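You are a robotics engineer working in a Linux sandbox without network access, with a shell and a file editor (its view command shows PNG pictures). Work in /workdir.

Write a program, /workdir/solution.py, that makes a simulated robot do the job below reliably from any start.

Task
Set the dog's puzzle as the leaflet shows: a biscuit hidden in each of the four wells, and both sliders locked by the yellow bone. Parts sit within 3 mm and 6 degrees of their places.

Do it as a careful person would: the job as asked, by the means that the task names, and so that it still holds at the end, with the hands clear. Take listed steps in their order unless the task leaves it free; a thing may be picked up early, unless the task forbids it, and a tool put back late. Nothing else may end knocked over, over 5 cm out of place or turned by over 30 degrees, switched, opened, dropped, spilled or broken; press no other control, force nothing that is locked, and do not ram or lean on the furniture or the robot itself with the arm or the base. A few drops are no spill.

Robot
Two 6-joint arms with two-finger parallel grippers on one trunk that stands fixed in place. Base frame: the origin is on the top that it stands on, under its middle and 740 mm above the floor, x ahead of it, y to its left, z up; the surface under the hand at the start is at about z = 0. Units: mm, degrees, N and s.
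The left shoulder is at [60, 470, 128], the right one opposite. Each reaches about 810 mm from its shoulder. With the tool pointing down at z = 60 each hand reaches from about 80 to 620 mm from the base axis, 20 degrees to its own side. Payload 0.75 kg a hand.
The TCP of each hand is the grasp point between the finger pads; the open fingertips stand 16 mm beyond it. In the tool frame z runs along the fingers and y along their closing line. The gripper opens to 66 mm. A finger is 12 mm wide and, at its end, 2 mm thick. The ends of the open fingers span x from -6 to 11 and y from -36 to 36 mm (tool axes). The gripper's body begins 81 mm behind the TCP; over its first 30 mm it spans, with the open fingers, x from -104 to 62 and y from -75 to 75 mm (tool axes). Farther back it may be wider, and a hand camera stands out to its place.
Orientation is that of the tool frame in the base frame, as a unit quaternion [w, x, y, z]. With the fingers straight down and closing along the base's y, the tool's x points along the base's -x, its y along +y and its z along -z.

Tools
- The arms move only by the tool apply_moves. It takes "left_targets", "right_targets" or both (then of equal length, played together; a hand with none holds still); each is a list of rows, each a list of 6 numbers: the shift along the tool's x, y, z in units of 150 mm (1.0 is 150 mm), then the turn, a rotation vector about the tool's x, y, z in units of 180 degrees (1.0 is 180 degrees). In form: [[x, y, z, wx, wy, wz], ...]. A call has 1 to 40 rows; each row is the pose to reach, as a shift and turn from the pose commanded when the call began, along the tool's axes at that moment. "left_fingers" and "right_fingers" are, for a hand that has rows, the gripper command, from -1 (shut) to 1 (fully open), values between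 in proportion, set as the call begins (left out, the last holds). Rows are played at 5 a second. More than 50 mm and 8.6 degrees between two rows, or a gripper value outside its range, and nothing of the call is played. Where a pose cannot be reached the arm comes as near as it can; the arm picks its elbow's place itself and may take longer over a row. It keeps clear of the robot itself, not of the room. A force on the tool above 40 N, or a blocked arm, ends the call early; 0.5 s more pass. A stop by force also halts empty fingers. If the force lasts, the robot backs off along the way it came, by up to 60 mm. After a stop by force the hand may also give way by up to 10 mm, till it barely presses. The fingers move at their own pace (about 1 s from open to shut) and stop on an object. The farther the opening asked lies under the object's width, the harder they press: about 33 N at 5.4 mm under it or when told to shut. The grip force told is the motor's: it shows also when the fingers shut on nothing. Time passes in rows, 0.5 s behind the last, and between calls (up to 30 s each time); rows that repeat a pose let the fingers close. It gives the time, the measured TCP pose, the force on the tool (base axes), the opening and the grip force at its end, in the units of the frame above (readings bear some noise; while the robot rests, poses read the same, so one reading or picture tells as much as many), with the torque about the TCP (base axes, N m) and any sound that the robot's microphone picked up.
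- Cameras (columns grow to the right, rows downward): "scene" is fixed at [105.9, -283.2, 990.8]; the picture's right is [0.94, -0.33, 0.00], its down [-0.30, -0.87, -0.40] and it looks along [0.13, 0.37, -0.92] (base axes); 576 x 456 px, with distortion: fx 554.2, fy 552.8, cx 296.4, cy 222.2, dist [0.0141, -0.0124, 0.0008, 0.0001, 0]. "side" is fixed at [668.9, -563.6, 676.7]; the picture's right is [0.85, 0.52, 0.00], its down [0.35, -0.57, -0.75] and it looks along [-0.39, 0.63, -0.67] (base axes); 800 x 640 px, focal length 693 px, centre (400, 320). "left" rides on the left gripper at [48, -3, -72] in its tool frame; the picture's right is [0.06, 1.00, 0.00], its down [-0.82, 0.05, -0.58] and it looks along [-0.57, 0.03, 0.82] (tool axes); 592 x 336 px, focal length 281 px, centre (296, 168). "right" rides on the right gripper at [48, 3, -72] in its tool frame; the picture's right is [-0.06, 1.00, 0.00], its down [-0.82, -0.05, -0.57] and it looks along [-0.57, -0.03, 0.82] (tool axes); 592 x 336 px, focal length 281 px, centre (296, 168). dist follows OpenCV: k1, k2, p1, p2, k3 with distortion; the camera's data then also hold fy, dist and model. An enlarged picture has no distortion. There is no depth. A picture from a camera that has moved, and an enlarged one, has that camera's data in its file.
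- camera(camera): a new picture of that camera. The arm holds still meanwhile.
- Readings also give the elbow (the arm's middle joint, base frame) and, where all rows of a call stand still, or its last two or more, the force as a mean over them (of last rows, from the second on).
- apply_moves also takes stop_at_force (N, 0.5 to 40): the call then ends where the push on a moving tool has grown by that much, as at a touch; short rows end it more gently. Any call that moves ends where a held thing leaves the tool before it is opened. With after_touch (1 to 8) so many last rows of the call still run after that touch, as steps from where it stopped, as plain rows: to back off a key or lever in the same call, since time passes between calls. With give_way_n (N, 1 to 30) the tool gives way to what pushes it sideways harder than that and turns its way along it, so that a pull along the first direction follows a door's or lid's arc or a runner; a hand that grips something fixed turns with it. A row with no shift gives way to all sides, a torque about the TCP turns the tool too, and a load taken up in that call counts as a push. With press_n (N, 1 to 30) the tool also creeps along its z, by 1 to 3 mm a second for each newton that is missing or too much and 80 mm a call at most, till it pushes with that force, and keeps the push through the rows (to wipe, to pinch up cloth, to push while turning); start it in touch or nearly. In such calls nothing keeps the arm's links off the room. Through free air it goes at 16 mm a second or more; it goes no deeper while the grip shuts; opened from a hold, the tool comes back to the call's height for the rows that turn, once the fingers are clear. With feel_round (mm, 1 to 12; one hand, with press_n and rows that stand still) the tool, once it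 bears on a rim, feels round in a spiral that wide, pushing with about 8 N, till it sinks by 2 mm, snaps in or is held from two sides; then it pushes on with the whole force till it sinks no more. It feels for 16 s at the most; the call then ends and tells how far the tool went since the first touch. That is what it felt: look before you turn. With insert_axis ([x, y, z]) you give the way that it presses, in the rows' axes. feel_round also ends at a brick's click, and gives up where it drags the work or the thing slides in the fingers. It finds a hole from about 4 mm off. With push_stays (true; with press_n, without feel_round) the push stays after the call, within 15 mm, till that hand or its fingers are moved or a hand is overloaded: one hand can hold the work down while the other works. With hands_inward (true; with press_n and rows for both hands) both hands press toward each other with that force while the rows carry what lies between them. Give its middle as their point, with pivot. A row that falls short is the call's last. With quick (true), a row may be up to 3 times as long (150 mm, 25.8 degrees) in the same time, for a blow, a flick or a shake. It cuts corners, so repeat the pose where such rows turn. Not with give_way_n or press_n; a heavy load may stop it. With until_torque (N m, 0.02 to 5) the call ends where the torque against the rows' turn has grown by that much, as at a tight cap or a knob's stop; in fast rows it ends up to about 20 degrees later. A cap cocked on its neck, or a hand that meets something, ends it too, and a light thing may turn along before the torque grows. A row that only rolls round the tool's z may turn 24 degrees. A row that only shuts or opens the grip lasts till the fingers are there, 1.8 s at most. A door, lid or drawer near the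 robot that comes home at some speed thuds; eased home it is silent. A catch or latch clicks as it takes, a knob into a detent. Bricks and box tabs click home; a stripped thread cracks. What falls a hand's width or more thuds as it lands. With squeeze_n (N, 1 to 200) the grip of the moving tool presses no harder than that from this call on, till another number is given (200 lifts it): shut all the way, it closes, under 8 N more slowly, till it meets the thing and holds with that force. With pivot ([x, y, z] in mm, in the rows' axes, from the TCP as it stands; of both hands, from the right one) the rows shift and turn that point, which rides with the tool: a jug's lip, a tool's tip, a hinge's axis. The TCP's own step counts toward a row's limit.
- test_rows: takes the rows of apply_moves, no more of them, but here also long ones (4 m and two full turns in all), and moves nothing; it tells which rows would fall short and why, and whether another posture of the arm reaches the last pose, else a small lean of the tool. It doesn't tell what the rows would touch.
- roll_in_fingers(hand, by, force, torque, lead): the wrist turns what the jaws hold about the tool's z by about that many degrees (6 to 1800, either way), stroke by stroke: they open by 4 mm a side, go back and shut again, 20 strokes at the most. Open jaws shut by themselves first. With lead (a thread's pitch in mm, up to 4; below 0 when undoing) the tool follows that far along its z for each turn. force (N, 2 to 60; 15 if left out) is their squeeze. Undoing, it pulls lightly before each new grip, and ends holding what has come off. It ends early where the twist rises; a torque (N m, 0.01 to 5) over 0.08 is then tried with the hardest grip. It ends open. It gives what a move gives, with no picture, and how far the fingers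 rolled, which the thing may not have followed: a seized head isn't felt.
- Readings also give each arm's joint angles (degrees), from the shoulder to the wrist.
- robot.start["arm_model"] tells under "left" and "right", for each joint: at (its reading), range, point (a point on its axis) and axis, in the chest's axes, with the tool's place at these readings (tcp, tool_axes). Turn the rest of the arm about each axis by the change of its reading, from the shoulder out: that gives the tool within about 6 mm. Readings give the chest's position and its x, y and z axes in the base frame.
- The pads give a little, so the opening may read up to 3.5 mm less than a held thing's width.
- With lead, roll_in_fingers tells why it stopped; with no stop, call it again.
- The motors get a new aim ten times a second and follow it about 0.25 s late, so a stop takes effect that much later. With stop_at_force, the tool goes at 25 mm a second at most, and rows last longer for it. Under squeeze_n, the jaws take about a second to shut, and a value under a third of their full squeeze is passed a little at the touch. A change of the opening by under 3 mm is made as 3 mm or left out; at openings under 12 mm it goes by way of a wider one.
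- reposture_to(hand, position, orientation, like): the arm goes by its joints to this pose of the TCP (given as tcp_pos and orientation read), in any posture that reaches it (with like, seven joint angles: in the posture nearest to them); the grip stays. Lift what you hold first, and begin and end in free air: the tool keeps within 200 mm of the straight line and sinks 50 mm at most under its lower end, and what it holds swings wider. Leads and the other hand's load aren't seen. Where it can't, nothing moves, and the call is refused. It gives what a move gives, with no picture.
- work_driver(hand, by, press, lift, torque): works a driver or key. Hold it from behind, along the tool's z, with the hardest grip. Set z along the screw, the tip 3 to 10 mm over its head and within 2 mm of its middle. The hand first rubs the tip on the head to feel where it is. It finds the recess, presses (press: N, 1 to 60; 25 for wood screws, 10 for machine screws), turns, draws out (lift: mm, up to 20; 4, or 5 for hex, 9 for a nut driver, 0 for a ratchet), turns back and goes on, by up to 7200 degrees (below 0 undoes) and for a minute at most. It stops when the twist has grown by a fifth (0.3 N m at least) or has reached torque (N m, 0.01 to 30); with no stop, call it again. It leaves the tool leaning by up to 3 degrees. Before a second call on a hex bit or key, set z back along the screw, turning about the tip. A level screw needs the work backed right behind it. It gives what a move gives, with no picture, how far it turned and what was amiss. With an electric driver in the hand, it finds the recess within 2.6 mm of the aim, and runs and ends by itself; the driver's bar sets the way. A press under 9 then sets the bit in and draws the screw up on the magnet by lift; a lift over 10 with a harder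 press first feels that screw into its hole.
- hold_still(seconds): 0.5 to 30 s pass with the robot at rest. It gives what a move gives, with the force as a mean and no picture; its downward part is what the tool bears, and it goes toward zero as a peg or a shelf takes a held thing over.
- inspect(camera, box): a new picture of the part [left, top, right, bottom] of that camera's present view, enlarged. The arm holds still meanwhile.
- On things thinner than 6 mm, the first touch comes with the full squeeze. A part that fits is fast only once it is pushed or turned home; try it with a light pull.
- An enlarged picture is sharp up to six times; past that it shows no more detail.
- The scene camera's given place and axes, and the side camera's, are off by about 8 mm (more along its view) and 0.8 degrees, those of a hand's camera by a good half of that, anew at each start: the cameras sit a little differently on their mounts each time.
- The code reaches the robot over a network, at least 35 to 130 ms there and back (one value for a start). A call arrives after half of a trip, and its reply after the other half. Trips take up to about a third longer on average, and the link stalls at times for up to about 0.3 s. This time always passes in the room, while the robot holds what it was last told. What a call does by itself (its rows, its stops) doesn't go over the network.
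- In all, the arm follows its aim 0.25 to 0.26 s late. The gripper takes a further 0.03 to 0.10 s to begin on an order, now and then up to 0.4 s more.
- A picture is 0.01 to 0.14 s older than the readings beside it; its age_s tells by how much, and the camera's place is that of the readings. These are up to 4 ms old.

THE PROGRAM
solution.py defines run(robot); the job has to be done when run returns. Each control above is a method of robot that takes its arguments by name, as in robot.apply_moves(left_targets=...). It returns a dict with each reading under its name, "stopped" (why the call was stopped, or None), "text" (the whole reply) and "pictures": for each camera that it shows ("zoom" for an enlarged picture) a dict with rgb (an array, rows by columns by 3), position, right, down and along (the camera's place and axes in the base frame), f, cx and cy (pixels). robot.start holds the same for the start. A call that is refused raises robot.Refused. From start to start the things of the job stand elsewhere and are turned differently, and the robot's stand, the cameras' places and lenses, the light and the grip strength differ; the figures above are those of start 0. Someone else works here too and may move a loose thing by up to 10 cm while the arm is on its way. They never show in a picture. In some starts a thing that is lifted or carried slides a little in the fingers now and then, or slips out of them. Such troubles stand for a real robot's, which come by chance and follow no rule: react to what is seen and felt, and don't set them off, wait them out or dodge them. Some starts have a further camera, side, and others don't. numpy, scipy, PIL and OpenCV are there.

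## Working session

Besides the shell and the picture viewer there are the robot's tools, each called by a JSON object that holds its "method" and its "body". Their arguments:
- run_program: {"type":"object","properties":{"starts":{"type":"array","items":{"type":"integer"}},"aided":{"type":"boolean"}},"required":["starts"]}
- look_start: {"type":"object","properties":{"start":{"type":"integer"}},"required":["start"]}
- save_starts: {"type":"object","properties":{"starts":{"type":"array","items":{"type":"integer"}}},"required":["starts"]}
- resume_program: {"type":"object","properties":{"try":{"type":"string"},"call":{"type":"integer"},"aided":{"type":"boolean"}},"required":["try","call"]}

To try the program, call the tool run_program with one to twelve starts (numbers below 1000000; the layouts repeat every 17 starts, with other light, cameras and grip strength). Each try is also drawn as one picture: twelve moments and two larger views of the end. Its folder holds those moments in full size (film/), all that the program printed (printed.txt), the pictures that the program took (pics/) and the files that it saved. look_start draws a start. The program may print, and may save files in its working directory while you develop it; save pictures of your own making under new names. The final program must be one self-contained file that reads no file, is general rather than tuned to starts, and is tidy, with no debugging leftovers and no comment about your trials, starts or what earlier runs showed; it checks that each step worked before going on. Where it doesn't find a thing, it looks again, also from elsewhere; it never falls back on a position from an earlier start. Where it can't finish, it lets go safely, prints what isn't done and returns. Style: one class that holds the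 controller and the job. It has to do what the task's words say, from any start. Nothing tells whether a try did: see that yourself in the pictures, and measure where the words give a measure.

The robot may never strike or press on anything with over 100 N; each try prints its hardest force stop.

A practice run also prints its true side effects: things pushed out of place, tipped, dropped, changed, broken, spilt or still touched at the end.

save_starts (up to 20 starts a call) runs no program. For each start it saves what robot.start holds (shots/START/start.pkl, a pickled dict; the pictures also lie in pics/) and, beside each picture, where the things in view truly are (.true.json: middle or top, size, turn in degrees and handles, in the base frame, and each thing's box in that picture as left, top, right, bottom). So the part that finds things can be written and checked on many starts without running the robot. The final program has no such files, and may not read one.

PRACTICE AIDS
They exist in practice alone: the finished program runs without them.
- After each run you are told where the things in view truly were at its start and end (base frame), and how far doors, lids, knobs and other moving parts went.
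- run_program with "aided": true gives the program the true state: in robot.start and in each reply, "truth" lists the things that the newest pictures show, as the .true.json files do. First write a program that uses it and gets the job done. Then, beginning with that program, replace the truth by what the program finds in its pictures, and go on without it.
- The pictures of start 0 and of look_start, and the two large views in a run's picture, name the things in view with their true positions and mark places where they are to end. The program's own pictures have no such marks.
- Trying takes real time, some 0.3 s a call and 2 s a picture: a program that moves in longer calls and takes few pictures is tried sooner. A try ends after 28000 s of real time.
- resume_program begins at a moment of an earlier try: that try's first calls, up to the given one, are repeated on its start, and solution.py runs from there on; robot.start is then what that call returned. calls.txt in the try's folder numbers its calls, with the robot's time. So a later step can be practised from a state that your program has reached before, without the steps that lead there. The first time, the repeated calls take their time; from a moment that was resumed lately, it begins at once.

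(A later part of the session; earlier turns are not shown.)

View /workdir/pics/scenes0.png

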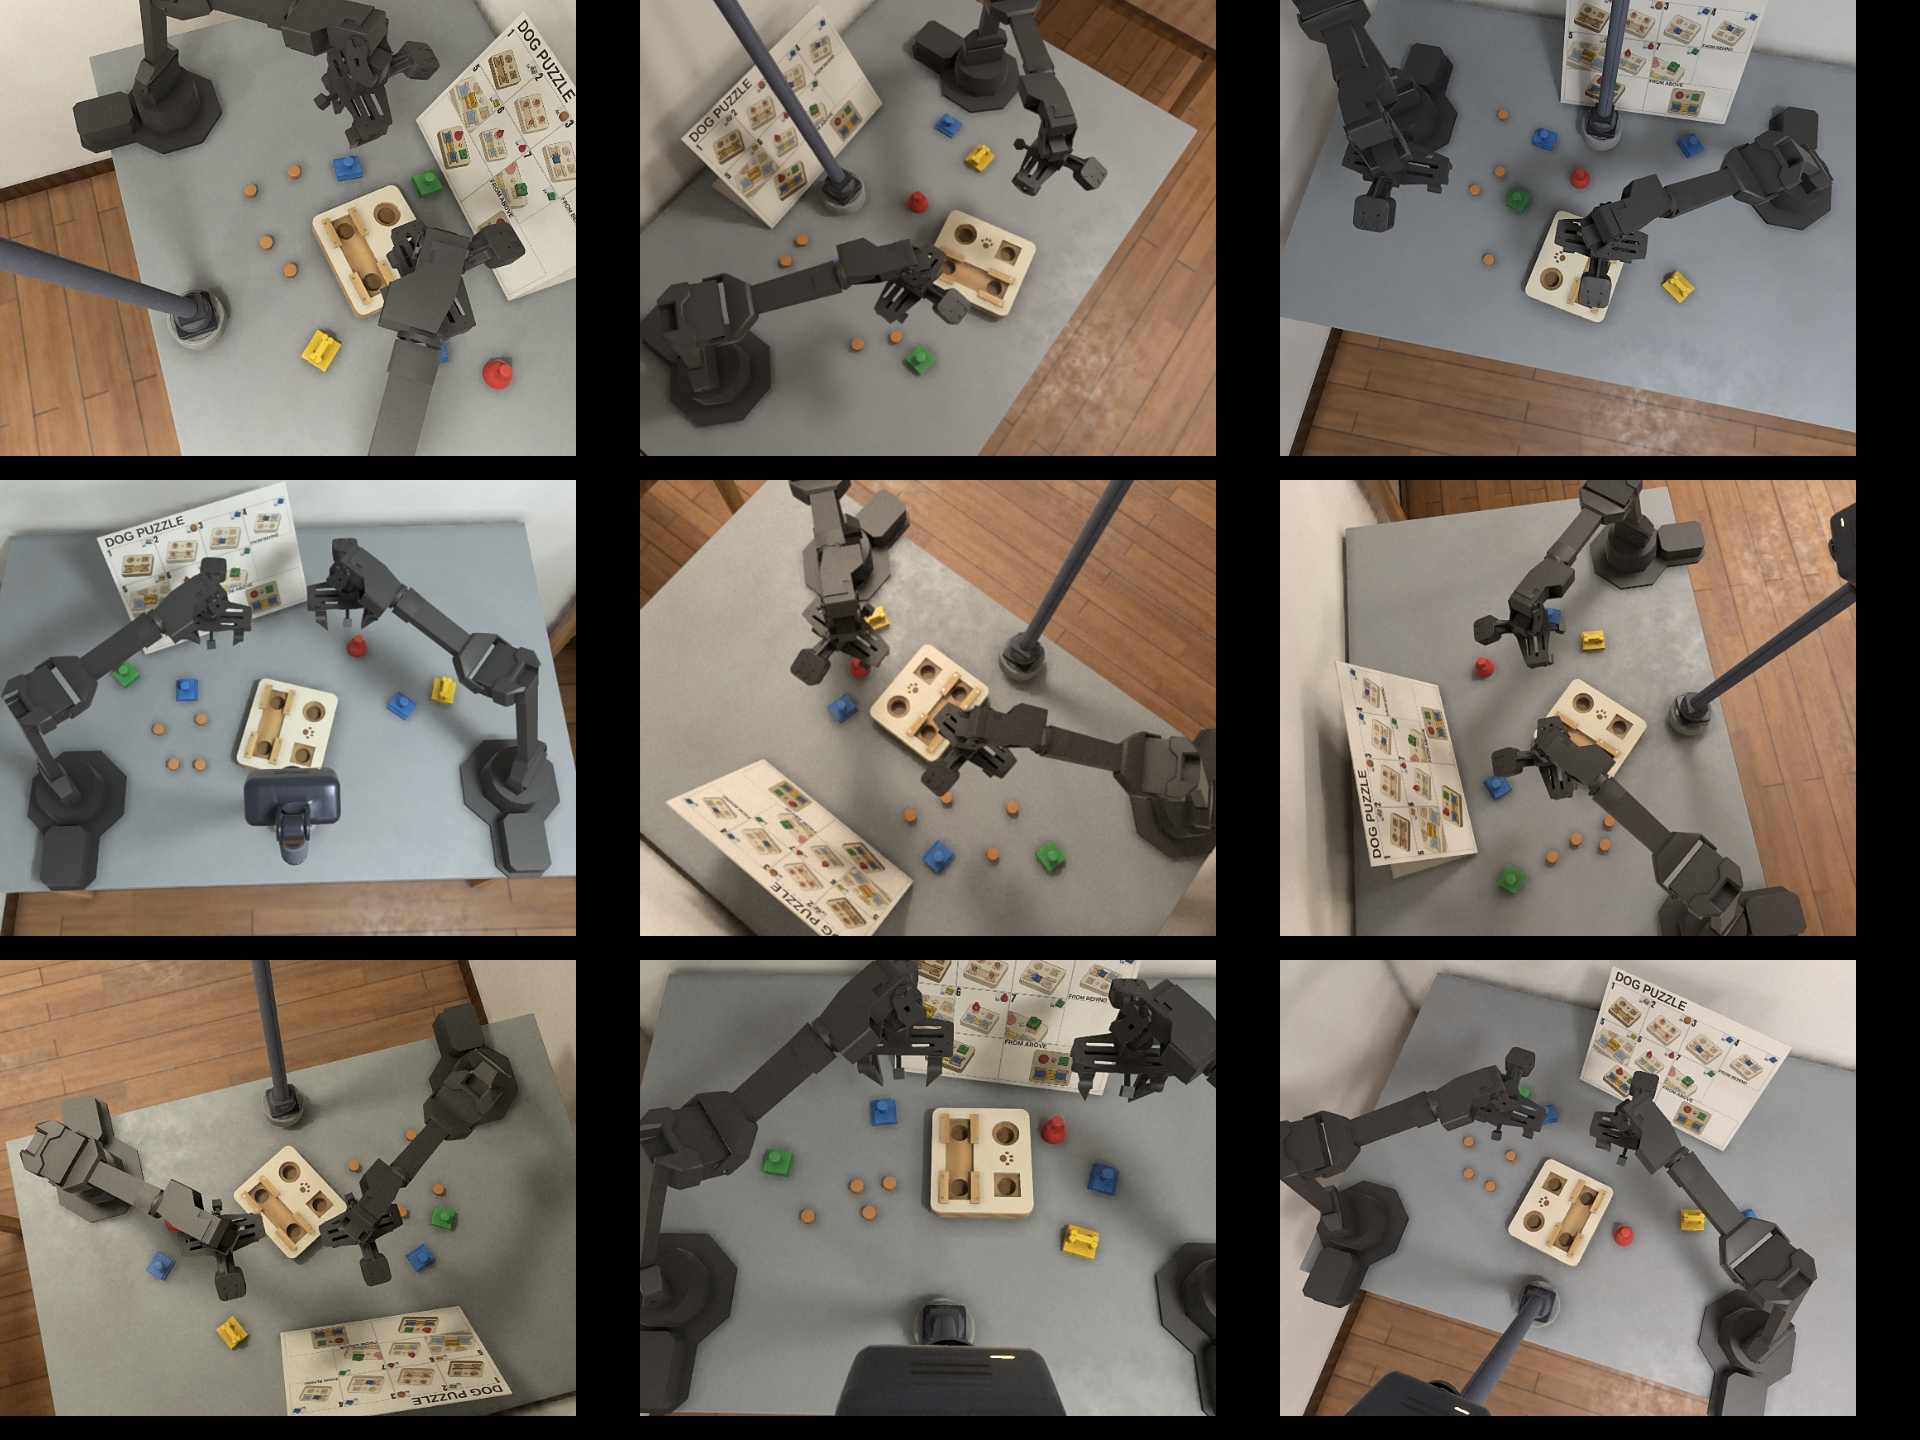

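View /workdir/pics/scenes1.png

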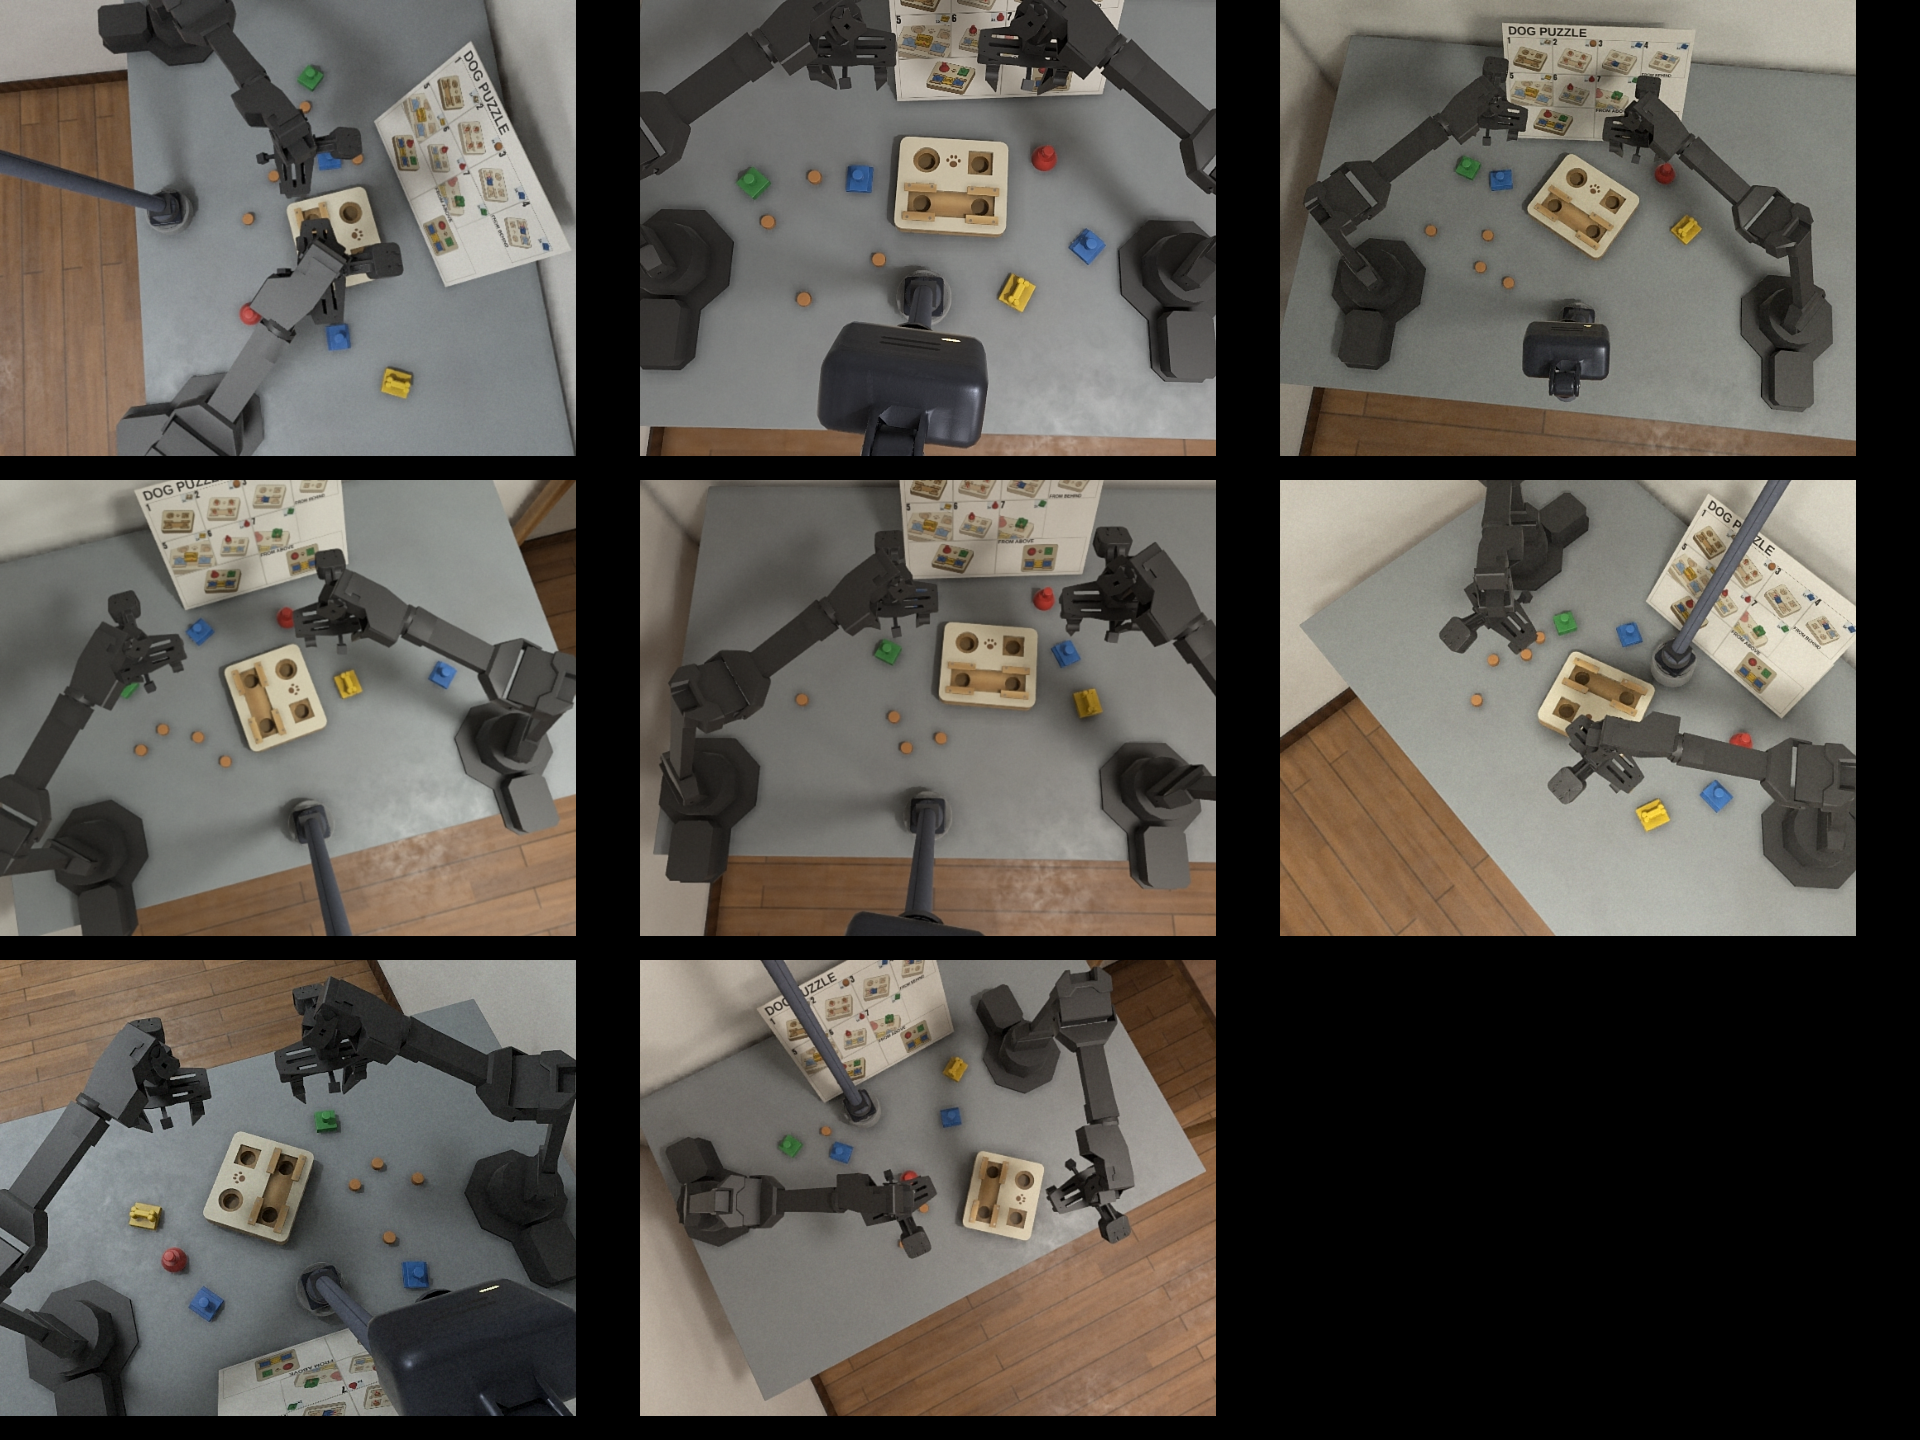

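```bash
cd /workdir; cat > solution.py <<'E'
import numpy as np
def run(robot):
    s=robot.start
    r=robot.inspect(camera='left', box=[60,180,400,336])
    print(r['text'])
    print({k:v for k,v in r['pictures']['zoom'].items() if k!='rgb'}, r['pictures']['zoom']['rgb'].shape)
    # move both arms outwards
    rows=[[0,i*40/150,0,0,0,0] for i in range(1,6)]
    rows2=[[0,-i*40/150,0,0,0,0] for i in range(1,6)]
    r=robot.apply_moves(left_targets=rows,right_targets=rows2)
    print(r['text'], list(r['pictures']))
    r=robot.inspect(camera='scene', box=[255,0,470,110])
    print({k:v for k,v in r['pictures']['zoom'].items() if k!='rgb'}, r['pictures']['zoom']['rgb'].shape)
    r=robot.inspect(camera='scene', box=[135,0,255,70])
    r=robot.inspect(camera='scene', box=[235,0,355,70])
    r=robot.inspect(camera='scene', box=[135,50,255,130])
    r=robot.inspect(camera='scene', box=[235,50,355,130])
    r=robot.inspect(camera='scene', box=[215,160,335,280])
    print({k:v for k,v in r['pictures']['zoom'].items() if k!='rgb'}, r['pictures']['zoom']['rgb'].shape)
    r=robot.camera(camera='side')
    r=robot.camera(camera='scene')
    print(r['text'])
E
```

```text
(no output)
```

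{"method": "run_program", "body": {"starts": [12], "aided": true}}

```text
start 12: the program ran to its end; ended at 3 s after 10 calls; force stops 0; side effects: none; picture: runs/002_start12/film.png
truly, at the start (base frame, mm): dog puzzle board middle [295.0, 9.0, 21.0], turned -174.0 degrees; dog biscuit middle [180.0, 155.0, 8.0], turned -140.0 degrees; dog biscuit middle [254.0, 338.0, 8.0], turned -41.0 degrees; dog biscuit middle [251.0, 205.0, 8.0], turned -80.0 degrees; dog biscuit middle [289.0, 280.0, 8.0], turned 64.0 degrees; blue slider middle [505.0, 149.0, 18.0], turned -60.0 degrees; blue slider middle [253.0, -388.0, 18.0], turned -45.0 degrees; yellow bone block middle [286.0, -164.0, 17.0], turned 7.0 degrees; red round cover middle [485.0, -65.0, 26.0], turned 178.0 degrees; green square cover middle [416.0, 348.0, 20.0], turned -142.0 degrees; leaflet middle [673.0, -35.0, 133.0], turned -88.0 degrees
truly, at the end (base frame, mm): dog puzzle board middle [295.0, 9.0, 21.0], turned -174.0 degrees; dog biscuit middle [180.0, 155.0, 8.0], turned -140.0 degrees; dog biscuit middle [254.0, 338.0, 8.0], turned -41.0 degrees; dog biscuit middle [251.0, 205.0, 8.0], turned -80.0 degrees; dog biscuit middle [289.0, 280.0, 8.0], turned 64.0 degrees; blue slider middle [505.0, 149.0, 18.0], turned -60.0 degrees; blue slider middle [253.0, -388.0, 18.0], turned -45.0 degrees; yellow bone block middle [286.0, -164.0, 17.0], turned 7.0 degrees; red round cover middle [485.0, -65.0, 26.0], turned 178.0 degrees; green square cover middle [416.0, 348.0, 20.0], turned -142.0 degrees
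1.74 times; it has an f, cx and cy of its own
{'position': array([310.6, 214.2, 297.4]), 'right': array([-0.0595,  0.9982,  0.0097]), 'down': array([0.8221, 0.0436, 0.5677]), 'along': array([ 0.5663,  0.0417, -0.8232]), 'f': 489.6, 'cx': 410.9, 'cy': 43.5, 'age_s': 0.05} (336, 592, 3)
t: 1.8
left_tcp_pos: [361.6, 413.1, 221.3]
left_orientation: [-0.011, 0.001, 1.0, 0.002]
left_ft_force: [11.3, -2.1, 5.3]
left_moment: [0.13, 0.33, -0.02]
left_width: 66.0
left_gripper_force: 0.1
left_joint angles: [10.6, -9.0, 0.0, 101.4, 0.0, 89.0, 10.4]
left_elbow: [71.9, 467.9, 433.9]
right_tcp_pos: [331.0, -325.9, 251.8]
right_orientation: [-0.009, 0.0, 1.0, -0.004]
right_ft_force: [10.2, 4.1, 4.6]
right_moment: [0.07, -0.05, -0.04]
right_width: 66.0
right_gripper_force: 0.0
right_joint angles: [28.0, -9.1, 0.0, 95.7, 0.1, 94.6, 27.9]
right_elbow: [70.0, -464.9, 434.0]
left joints allow a turn about the tool's z of: [180.0, -160.0]
right joints allow a turn about the tool's z of: [140.0, -200.0]
chest position: [0.2, 0.2, 128.0]
chest axes: [[1.0, 0.0, 0.0], [0.0, 1.0, 0.0], [0.0, 0.0, 1.0]] []
{'position': array([  58.1,   -6.6, 1080.9]), 'right': array([-0.2486, -0.9686,  0.    ]), 'down': array([-0.9484,  0.2434, -0.2033]), 'along': array([ 0.1969, -0.0505, -0.9791]), 'f': 1254.3, 'cx': 110.9, 'cy': 629.1, 'age_s': 0.064} (454, 576, 3)
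{'position': array([  58.1,   -6.6, 1080.9]), 'right': array([-0.2486, -0.9686,  0.    ]), 'down': array([-0.9484,  0.2434, -0.2033]), 'along': array([ 0.1969, -0.0505, -0.9791]), 'f': 1765.8, 'cx': 368.7, 'cy': 235.3, 'age_s': 0.049} (454, 576, 3)
taken
```

```bash
cd /workdir; find runs -type f | head -50; cat runs/002_start12/calls.txt; cat runs/002_start12/printed.txt | head -8
```

```text
runs/002_start12/film/01_0s.png
runs/002_start12/film/11_3s.png
runs/002_start12/film/07_3s.png
runs/002_start12/film/10_3s.png
runs/002_start12/film/06_3s.png
runs/002_start12/film/05_3s.png
runs/002_start12/film/02_0s.png
runs/002_start12/film/09_3s.png
runs/002_start12/film/00_0s.png
runs/002_start12/film/03_3s.png
runs/002_start12/film/08_3s.png
runs/002_start12/film/04_3s.png
runs/002_start12/calls.txt
runs/002_start12/solution.py
runs/002_start12/printed.txt
runs/002_start12/pics/007_zoom.json
runs/002_start12/pics/004_zoom.png
runs/002_start12/pics/008_zoom.png
runs/002_start12/pics/009_side.png
runs/002_start12/pics/000_scene.png
runs/002_start12/pics/003_zoom.json
runs/002_start12/pics/005_zoom.png
runs/002_start12/pics/010_scene.png
runs/002_start12/pics/000_left.json
runs/002_start12/pics/000_left.png
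runs/002_start12/pics/000_scene.json
runs/002_start12/pics/007_zoom.png
runs/002_start12/pics/008_zoom.json
runs/002_start12/pics/000_right.png
runs/002_start12/pics/009_side.json
runs/002_start12/pics/001_zoom.png
runs/002_start12/pics/001_zoom.json
runs/002_start12/pics/006_zoom.json
runs/002_start12/pics/006_zoom.png
runs/002_start12/pics/004_zoom.json
runs/002_start12/pics/010_scene.json
runs/002_start12/pics/000_side.json
runs/002_start12/pics/003_zoom.png
runs/002_start12/pics/005_zoom.json
runs/002_start12/pics/000_right.json
runs/002_start12/pics/000_side.png
runs/002_start12/film.png
1 0.1 s inspect
2 1.8 s apply_moves
3 1.9 s inspect
4 2.1 s inspect
5 2.2 s inspect
6 2.3 s inspect
7 2.5 s inspect
8 2.6 s inspect
9 2.8 s camera
10 3.0 s camera
1.74 times; it has an f, cx and cy of its own
{'position': array([310.6, 214.2, 297.4]), 'right': array([-0.0595,  0.9982,  0.0097]), 'down': array([0.8221, 0.0436, 0.5677]), 'along': array([ 0.5663,  0.0417, -0.8232]), 'f': 489.6, 'cx': 410.9, 'cy': 43.5, 'age_s': 0.05} (336, 592, 3)
t: 1.8
left_tcp_pos: [361.6, 413.1, 221.3]
left_orientation: [-0.011, 0.001, 1.0, 0.002]
left_ft_force: [11.3, -2.1, 5.3]
left_moment: [0.13, 0.33, -0.02]
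left_width: 66.0
```

```bash
cd /workdir; cat > mont.py <<'E'
import sys
from PIL import Image
out=sys.argv[1]; n=int(sys.argv[2]); sc=float(sys.argv[3])
ims=[Image.open(f).convert('RGB') for f in sys.argv[4:]]
ims=[im.resize((int(im.width*sc),int(im.height*sc)),Image.LANCZOS) for im in ims]
w=max(i.width for i in ims); h=max(i.height for i in ims)
W=Image.new('RGB',(w*n,h*((len(ims)+n-1)//n)))
for j,im in enumerate(ims): W.paste(im,((j%n)*w,(j//n)*h))
W.save(out)
E
python3 mont.py pics/m.png 2 1.3 runs/002_start12/pics/00[4567]_zoom.png
```

```text
(no output)
```

View /workdir/pics/m.png

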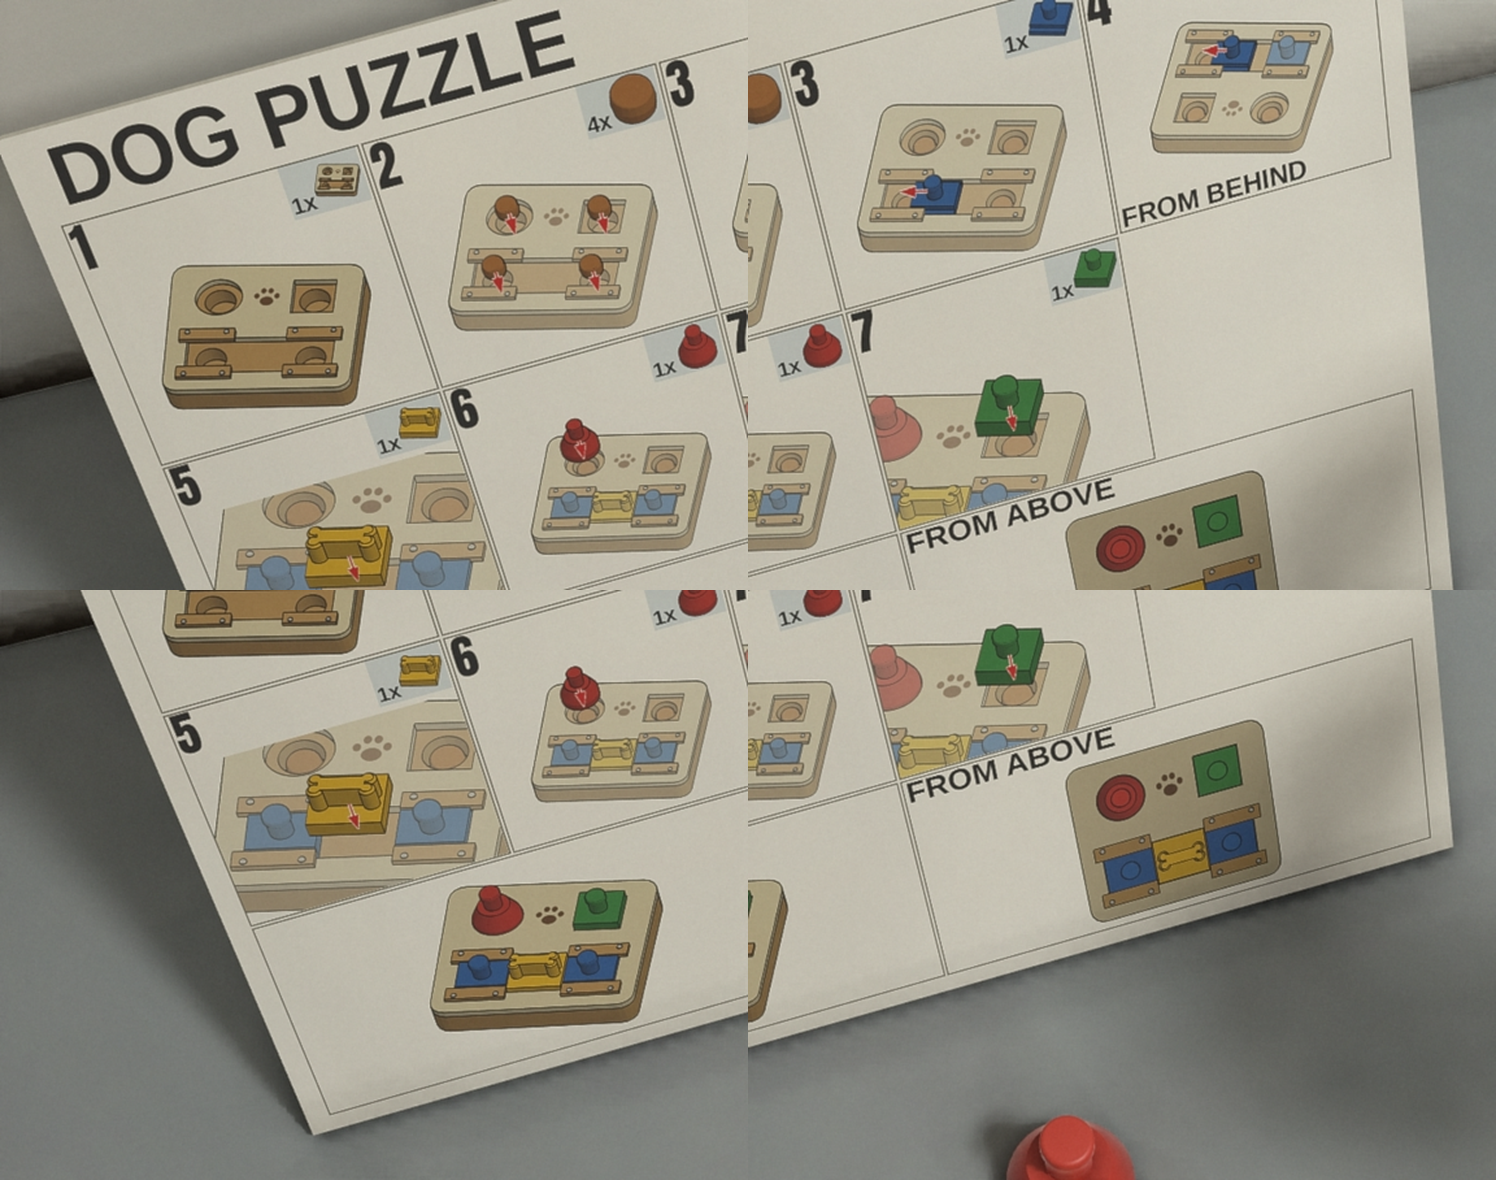

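View /workdir/runs/002_start12/film.png

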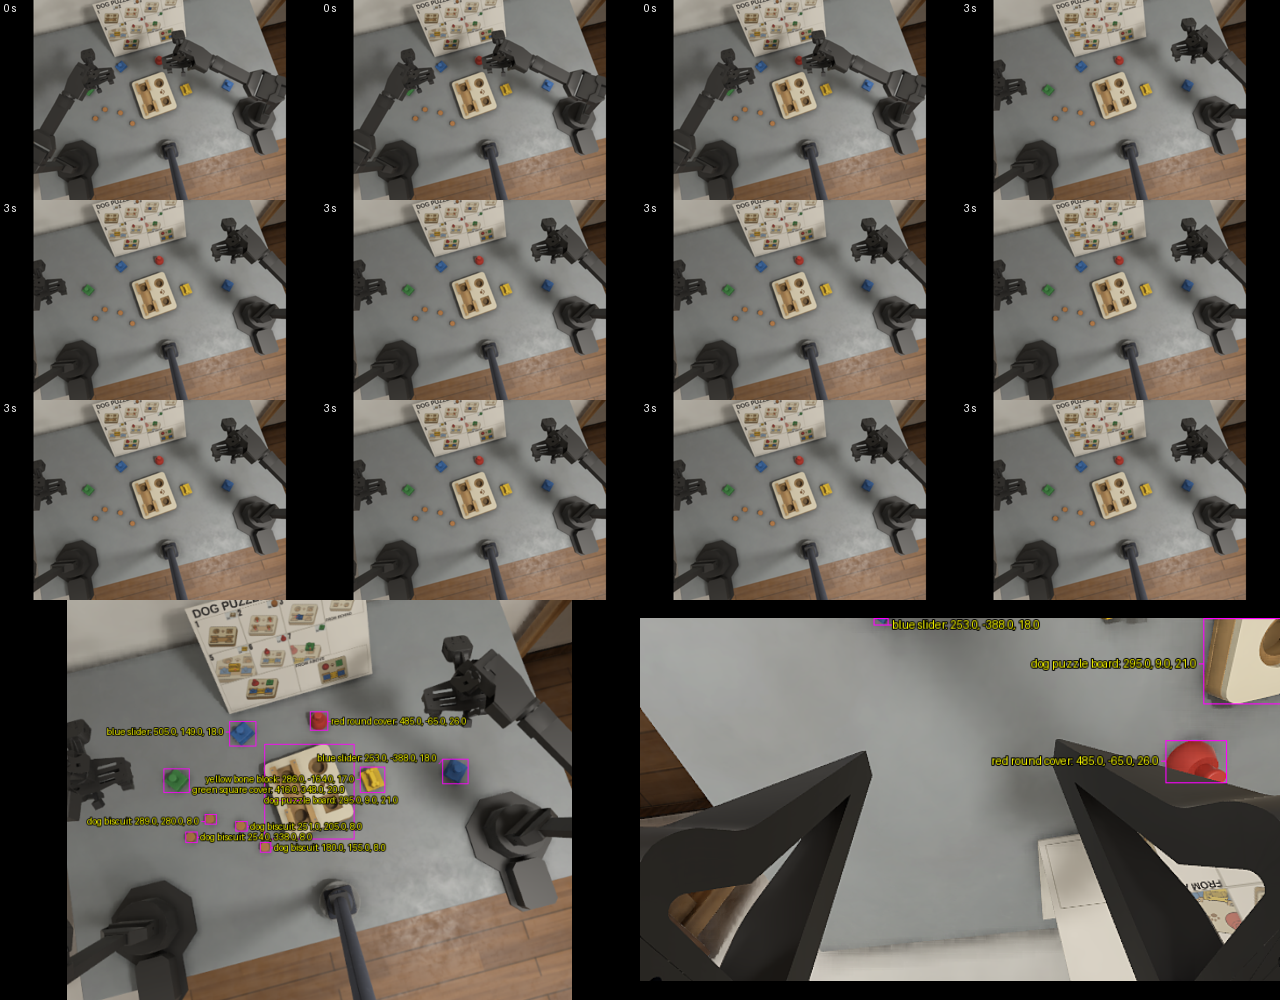

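```bash
cd /workdir; python3 mont.py pics/m.png 2 1.2 runs/002_start12/pics/008_zoom.png runs/002_start12/pics/009_side.png; python3 - <<'E'
import pickle
for i in range(17):
    s=pickle.load(open(f'/workdir/shots/{i}/start.pkl','rb'))
    p=s['pictures']['side']; print(i,p['position'],p['along'],p['f'],p['rgb'].shape, s['arm_model']['left']['point'][1], s['pictures']['scene']['dist'])
E
```

```text
0 [ 668.9 -563.6  676.7] [-0.3912  0.6344 -0.6667] 692.6 (640, 800, 3) [60.0, 470.0, 0.0] [ 0.0141 -0.0124  0.0008  0.0001  0.    ]
1 [-134.8 -297.5  861.9] [ 0.4195  0.3537 -0.836 ] 630.8 (640, 800, 3) [60.0, 470.0, 0.0] [ 0.0141 -0.0124  0.0008  0.0001  0.    ]
2 [1004.6 -692.9  894.8] [-0.6117  0.5379 -0.5801] 879.2 (640, 800, 3) [60.0, 470.0, 0.0] [ 0.0141 -0.0124  0.0008  0.0001  0.    ]
3 [-329.5  463.1  737.5] [ 0.6269 -0.4187 -0.657 ] 879.2 (640, 800, 3) [60.0, 470.0, 0.0] [ 0.0141 -0.0124  0.0008  0.0001  0.    ]
4 [ -12.9 -432.   863.2] [ 0.3017  0.4059 -0.8627] 697.2 (640, 800, 3) [60.0, 470.0, 0.0] [ 0.0141 -0.0124  0.0008  0.0001  0.    ]
5 [ -451.6 -1104.8  1119.1] [ 0.4308  0.6773 -0.5964] 879.2 (640, 800, 3) [60.0, 470.0, 0.0] [ 0.0141 -0.0124  0.0008  0.0001  0.    ]
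6 [-218.7  690.5 1133.1] [ 0.3689 -0.5195 -0.7707] 879.2 (640, 800, 3) [60.0, 470.0, 0.0] [ 0.0141 -0.0124  0.0008  0.0001  0.    ]
7 [ 624.3 -689.6 1059.6] [-0.341   0.5471 -0.7645] 879.2 (640, 800, 3) [60.0, 470.0, 0.0] [ 0.0141 -0.0124  0.0008  0.0001  0.    ]
8 [164.5 525.7 877.2] [ 0.097  -0.6065 -0.7891] 624.9 (640, 800, 3) [60.0, 470.0, 0.0] [ 0.0141 -0.0124  0.0008  0.0001  0.    ]
9 [-212.8  565.  1153.5] [ 0.3597 -0.4809 -0.7996] 879.2 (640, 800, 3) [60.0, 470.0, 0.0] [ 0.0141 -0.0124  0.0008  0.0001  0.    ]
10 [-304.4  590.5 1190.6] [ 0.2892 -0.4915 -0.8215] 879.2 (640, 800, 3) [60.0, 470.0, 0.0] [ 0.0141 -0.0124  0.0008  0.0001  0.    ]
11 [ -490.7 -1179.5  1168.5] [ 0.4067  0.6986 -0.5887] 879.2 (640, 800, 3) [60.0, 470.0, 0.0] [ 0.0141 -0.0124  0.0008  0.0001  0.    ]
12 [-150.8 -841.9 1055. ] [ 0.3117  0.6185 -0.7214] 879.2 (640, 800, 3) [60.0, 470.0, 0.0] [ 0.0141 -0.0124  0.0008  0.0001  0.    ]
13 [615.9 319.1 900.1] [-0.36   -0.4365 -0.8245] 774.9 (640, 800, 3) [60.0, 470.0, 0.0] [ 0.0141 -0.0124  0.0008  0.0001  0.    ]
14 [-179.3  352.6  865.8] [ 0.4668 -0.3267 -0.8218] 607.8 (640, 800, 3) [60.0, 470.0, 0.0] [ 0.0141 -0.0124  0.0008  0.0001  0.    ]
15 [ 605.6 -576.8  574.1] [-0.4641  0.7101 -0.5295] 795.5 (640, 800, 3) [60.0, 470.0, 0.0] [ 0.0141 -0.0124  0.0008  0.0001  0.    ]
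16 [ 864.5 -439.2  618.6] [-0.6168  0.5934 -0.5172] 675.4 (640, 800, 3) [60.0, 470.0, 0.0] [ 0.0141 -0.0124  0.0008  0.0001  0.    ]
```

View /workdir/pics/m.png

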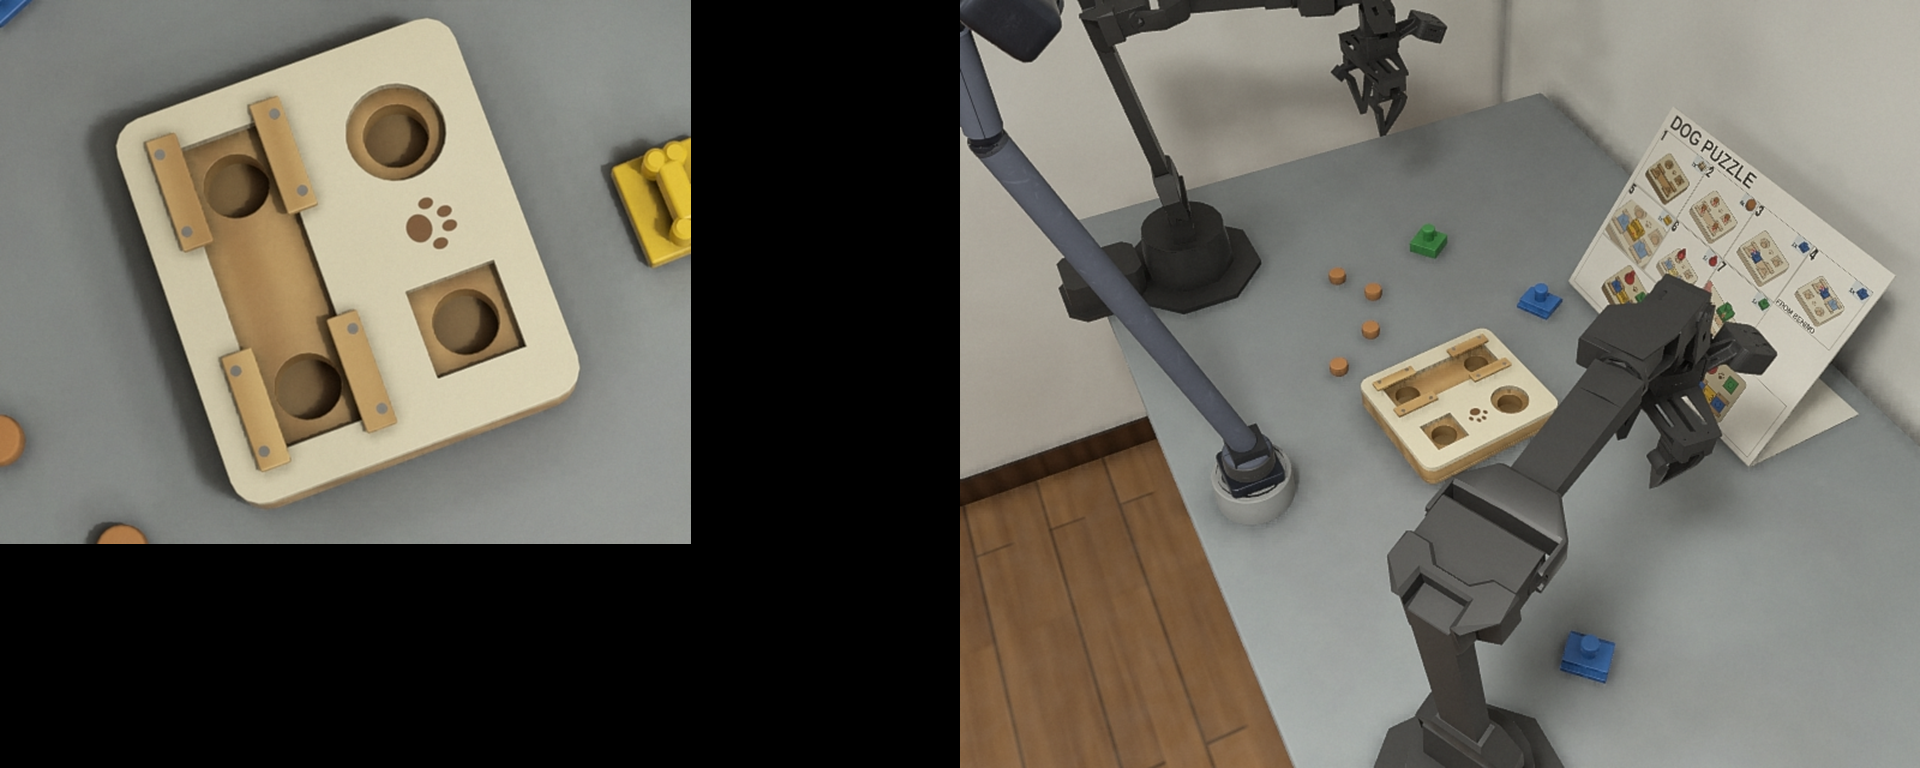

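```bash
mkdir -p /workdir/dev; cd /workdir; cat > dev/explib.py <<'E'
import numpy as np, pickle, time
from scipy.spatial.transform import Rotation as Rot
def quat2R(q): return Rot.from_quat([q[1],q[2],q[3],q[0]]).as_matrix()
def rv(v): return Rot.from_rotvec(v).as_matrix()
def logR(R): return Rot.from_matrix(R).as_rotvec()
DOWN=np.diag([-1.,1,-1])
def down(yaw,lean=0):
    return rv([0,0,np.radians(yaw)])@rv([0,-np.radians(lean),0])@DOWN
class X:
    def __init__(s,robot):
        s.r=robot; s.last=robot.start; s.log=[]
        s.cmd={h:(np.array(s.last[h+'_tcp_pos'],float),DOWN.copy()) for h in('left','right')}
        s.rec('start',robot.start)
    def rec(s,tag,r,**kw):
        d={k:v for k,v in r.items() if k!='pictures'}
        d['pics']={c:{k:v for k,v in p.items()} for c,p in r.get('pictures',{}).items()}
        d['tag']=tag; d['cmd']={h:(v[0].copy(),v[1].copy()) for h,v in s.cmd.items()}; d.update(kw)
        s.log.append(d)
    def save(s): pickle.dump(s.log,open('log.pkl','wb'))
    def move(s,h,p,R=None,step=30,astep=7,hold=0,tag='move',**kw):
        p0,R0=s.cmd[h]; p=np.array(p,float)
        if R is None: R=R0
        w=logR(R0.T@R); d=R0.T@(p-p0)
        n=int(max(1,np.ceil(np.linalg.norm(d)/step),np.ceil(np.degrees(np.linalg.norm(w))/astep)))
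        rows=[list(d*k/n/150)+list(w*k/n/np.pi) for k in range(1,n+1)]
        rows+= [rows[-1]]*hold
        if 'fingers' in kw: kw[h+'_fingers']=kw.pop('fingers')
        r=s.r.apply_moves(**{h+'_targets':rows},**kw)
        s.cmd[h]=(p,R); s.last=r; s.rec(tag,r,hand=h)
        if r['stopped']: print('STOP',r['text'])
        return r
    def pic(s,c,tag=''):
        r=s.r.camera(camera=c); s.rec('pic'+tag,r,cam=c); return r['pictures'][c]
    def zoom(s,c,box,tag=''):
        r=s.r.inspect(camera=c,box=[int(round(b)) for b in box]); s.rec('zoom'+tag,r,cam=c); return r['pictures']['zoom']
    def proj(s,pic,P):
        d=np.array(P)-pic['position']; z=d@pic['along']
        return np.array([pic['cx']+pic['f']*(d@pic['right'])/z, pic['cy']+pic['f']*(d@pic['down'])/z]),z
    def zoom_at(s,c,pic,P,size,tag=''):
        uv,z=s.proj(pic,P); H,W=pic['rgb'].shape[:2]
        hh=size/2*pic['f']/z; hw=hh*W/H
        box=[max(0,uv[0]-hw),max(0,uv[1]-hh),min(W,uv[0]+hw),min(H,uv[1]+hh)]
        try: return s.zoom(c,box,tag)
        except s.r.Refused as e: print('refused',e)
E
cat dev/explib.py > solution.py; cat >> solution.py <<'E'
def run(robot):
    x=X(robot)
    T=robot.start['truth']; print(T if not isinstance(T,dict) else T.keys())
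    things=T['things'] if isinstance(T,dict) and 'things' in T else T
    x.move('left',[230,470,300]); x.move('right',[150,-330,380])
    for c in ('scene','side'):
        p=x.pic(c)
        for t in things:
            if t['name']=='leaflet' : continue
            if t['name']=='dog biscuit' and t is not things[1]: continue
            x.zoom_at(c,p,t['centre'],260 if 'board' in t['name'] else 90,tag=t['name'])
            if 'board' in t['name']:
                for dx,dy in((45,55),(45,-55),(-45,55),(-45,-55)):
                    x.zoom_at(c,p,np.array(t['centre'])+[dx,dy,15],110,tag='boardpart')
    x.save()
E
```

```text
(no output)
```

{"method": "run_program", "body": {"starts": [0,15], "aided": true}}

```text
start 0: the program ran to its end; ended at 9 s after 26 calls; force stops 0; side effects: none; picture: runs/003_start0/film.png
truly, at the start (base frame, mm): dog puzzle board middle [356.0, 23.0, 21.0], turned -84.0 degrees; dog biscuit middle [188.0, 38.0, 8.0], turned -76.0 degrees; dog biscuit middle [165.0, 224.0, 8.0], turned 82.0 degrees; dog biscuit middle [162.0, 106.0, 8.0], turned 42.0 degrees; dog biscuit middle [262.0, 236.0, 8.0], turned 154.0 degrees; blue slider middle [369.0, 212.0, 18.0], turned 172.0 degrees; blue slider middle [378.0, -181.0, 18.0], turned -9.0 degrees; yellow bone block middle [193.0, -121.0, 17.0], turned 39.0 degrees; red round cover middle [471.0, -257.0, 26.0], turned 173.0 degrees; green square cover middle [506.0, 126.0, 20.0], turned -180.0 degrees; leaflet middle [645.0, 67.0, 133.0], turned -90.0 degrees
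truly, at the end (base frame, mm): dog puzzle board middle [356.0, 23.0, 21.0], turned -84.0 degrees; dog biscuit middle [188.0, 38.0, 8.0], turned -76.0 degrees; dog biscuit middle [165.0, 224.0, 8.0], turned 82.0 degrees; dog biscuit middle [162.0, 106.0, 8.0], turned 42.0 degrees; dog biscuit middle [262.0, 236.0, 8.0], turned 154.0 degrees; blue slider middle [369.0, 212.0, 18.0], turned 172.0 degrees; blue slider middle [378.0, -181.0, 18.0], turned -9.0 degrees; yellow bone block middle [193.0, -121.0, 17.0], turned 39.0 degrees; red round cover middle [471.0, -257.0, 26.0], turned 173.0 degrees; green square cover middle [506.0, 126.0, 20.0], turned -180.0 degrees
[{'name': 'dog puzzle board', 'centre': [356.0, 23.0, 21.0], 'size': [210.0, 184.0, 42.0], 'yaw': -84.0, 'tilt': 0, 'foot_top_z': [0.0, 42.0]}, {'name': 'dog biscuit', 'centre': [188.0, 38.0, 8.0], 'size': [26.0, 26.0, 16.0], 'yaw': -76.0, 'tilt': 0, 'foot_top_z': [0.0, 16.0]}, {'name': 'dog biscuit', 'centre': [165.0, 224.0, 8.0], 'size': [26.0, 26.0, 16.0], 'yaw': 82.0, 'tilt': 0, 'foot_top_z': [0.0, 16.0]}, {'name': 'dog biscuit', 'centre': [162.0, 106.0, 8.0], 'size': [26.0, 26.0, 16.0], 'yaw': 42.0, 'tilt': 0, 'foot_top_z': [0.0, 16.0]}, {'name': 'dog biscuit', 'centre': [262.0, 236.0, 8.0], 'size': [26.0, 26.0, 16.0], 'yaw': 154.0, 'tilt': 0, 'foot_top_z': [0.0, 16.0]}, {'name': 'blue slider', 'centre': [369.0, 212.0, 18.0], 'size': [52.0, 50.0, 35.0], 'yaw': 172.0, 'tilt': 0, 'foot_top_z': [0.0, 35.0]}, {'name': 'blue slider', 'centre': [378.0, -181.0, 18.0], 'size': [52.0, 50.0, 35.0], 'yaw': -9.0, 'tilt': 0, 'foot_top_z': [0.0, 35.0]}, {'name': 'yellow bone block', 'centre': [193.0, -121.0, 17.0], 'size': [56.0, 50.0, 34.0], 'yaw': 39.0, 'tilt': 0, 'foot_top_z': [0.0, 34.0]}, {'name': 'red round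 cover', 'centre': [471.0, -257.0, 26.0], 'size': [50.0, 50.0, 52.0], 'yaw': 173.0, 'tilt': 0, 'foot_top_z': [0.0, 52.0]}, {'name': 'green square cover', 'centre': [506.0, 126.0, 20.0], 'size': [46.0, 46.0, 40.0], 'yaw': -180.0, 'tilt': 0, 'foot_top_z': [0.0, 40.0]}, {'name': 'leaflet', 'centre': [645.0, 67.0, 133.0], 'size': [420.0, 193.0, 265.0], 'yaw': -90.0, 'tilt': 0, 'foot_top_z': [0.0, 265.0]}]

start 15: the program ran to its end; ended at 8 s after 26 calls; force stops 0; side effects: none; picture: runs/003_start15/film.png
truly, at the start (base frame, mm): dog puzzle board middle [246.0, 54.0, 21.0], turned -36.0 degrees; dog biscuit middle [222.0, -210.0, 8.0], turned -140.0 degrees; dog biscuit middle [162.0, -281.0, 8.0], turned 70.0 degrees; dog biscuit middle [191.0, -144.0, 8.0], turned 51.0 degrees; dog biscuit middle [58.0, -171.0, 8.0], turned 90.0 degrees; blue slider middle [-30.0, -194.0, 18.0], turned 163.0 degrees; blue slider middle [46.0, 226.0, 18.0], turned 39.0 degrees; yellow bone block middle [261.0, 304.0, 17.0], turned -119.0 degrees; red round cover middle [151.0, 267.0, 26.0], turned 142.0 degrees; green square cover middle [358.0, -135.0, 20.0], turned -100.0 degrees
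truly, at the end (base frame, mm): dog puzzle board middle [246.0, 54.0, 21.0], turned -36.0 degrees; dog biscuit middle [222.0, -210.0, 8.0], turned -140.0 degrees; dog biscuit middle [162.0, -281.0, 8.0], turned 70.0 degrees; dog biscuit middle [191.0, -144.0, 8.0], turned 51.0 degrees; dog biscuit middle [58.0, -171.0, 8.0], turned 90.0 degrees; blue slider middle [-30.0, -194.0, 18.0], turned 163.0 degrees; blue slider middle [46.0, 226.0, 18.0], turned 39.0 degrees; yellow bone block middle [261.0, 304.0, 17.0], turned -119.0 degrees; red round cover middle [151.0, 267.0, 26.0], turned 142.0 degrees; green square cover middle [358.0, -135.0, 20.0], turned -100.0 degrees
[{'name': 'dog puzzle board', 'centre': [246.0, 54.0, 21.0], 'size': [210.0, 184.0, 42.0], 'yaw': -36.0, 'tilt': 0, 'foot_top_z': [0.0, 42.0]}, {'name': 'dog biscuit', 'centre': [222.0, -210.0, 8.0], 'size': [26.0, 26.0, 16.0], 'yaw': -140.0, 'tilt': 0, 'foot_top_z': [0.0, 16.0]}, {'name': 'dog biscuit', 'centre': [162.0, -281.0, 8.0], 'size': [26.0, 26.0, 16.0], 'yaw': 70.0, 'tilt': 0, 'foot_top_z': [0.0, 16.0]}, {'name': 'dog biscuit', 'centre': [191.0, -144.0, 8.0], 'size': [26.0, 26.0, 16.0], 'yaw': 51.0, 'tilt': 0, 'foot_top_z': [0.0, 16.0]}, {'name': 'dog biscuit', 'centre': [58.0, -171.0, 8.0], 'size': [26.0, 26.0, 16.0], 'yaw': 90.0, 'tilt': 0, 'foot_top_z': [0.0, 16.0]}, {'name': 'blue slider', 'centre': [-30.0, -194.0, 18.0], 'size': [52.0, 50.0, 35.0], 'yaw': 163.0, 'tilt': 0, 'foot_top_z': [0.0, 35.0]}, {'name': 'blue slider', 'centre': [46.0, 226.0, 18.0], 'size': [52.0, 50.0, 35.0], 'yaw': 39.0, 'tilt': 0, 'foot_top_z': [0.0, 35.0]}, {'name': 'yellow bone block', 'centre': [261.0, 304.0, 17.0], 'size': [56.0, 50.0, 34.0], 'yaw': -119.0, 'tilt': 0, 'foot_top_z': [0.0, 34.0]}, {'name': 'red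 round cover', 'centre': [151.0, 267.0, 26.0], 'size': [50.0, 50.0, 52.0], 'yaw': 142.0, 'tilt': 0, 'foot_top_z': [0.0, 52.0]}, {'name': 'green square cover', 'centre': [358.0, -135.0, 20.0], 'size': [46.0, 46.0, 40.0], 'yaw': -100.0, 'tilt': 0, 'foot_top_z': [0.0, 40.0]}]
```

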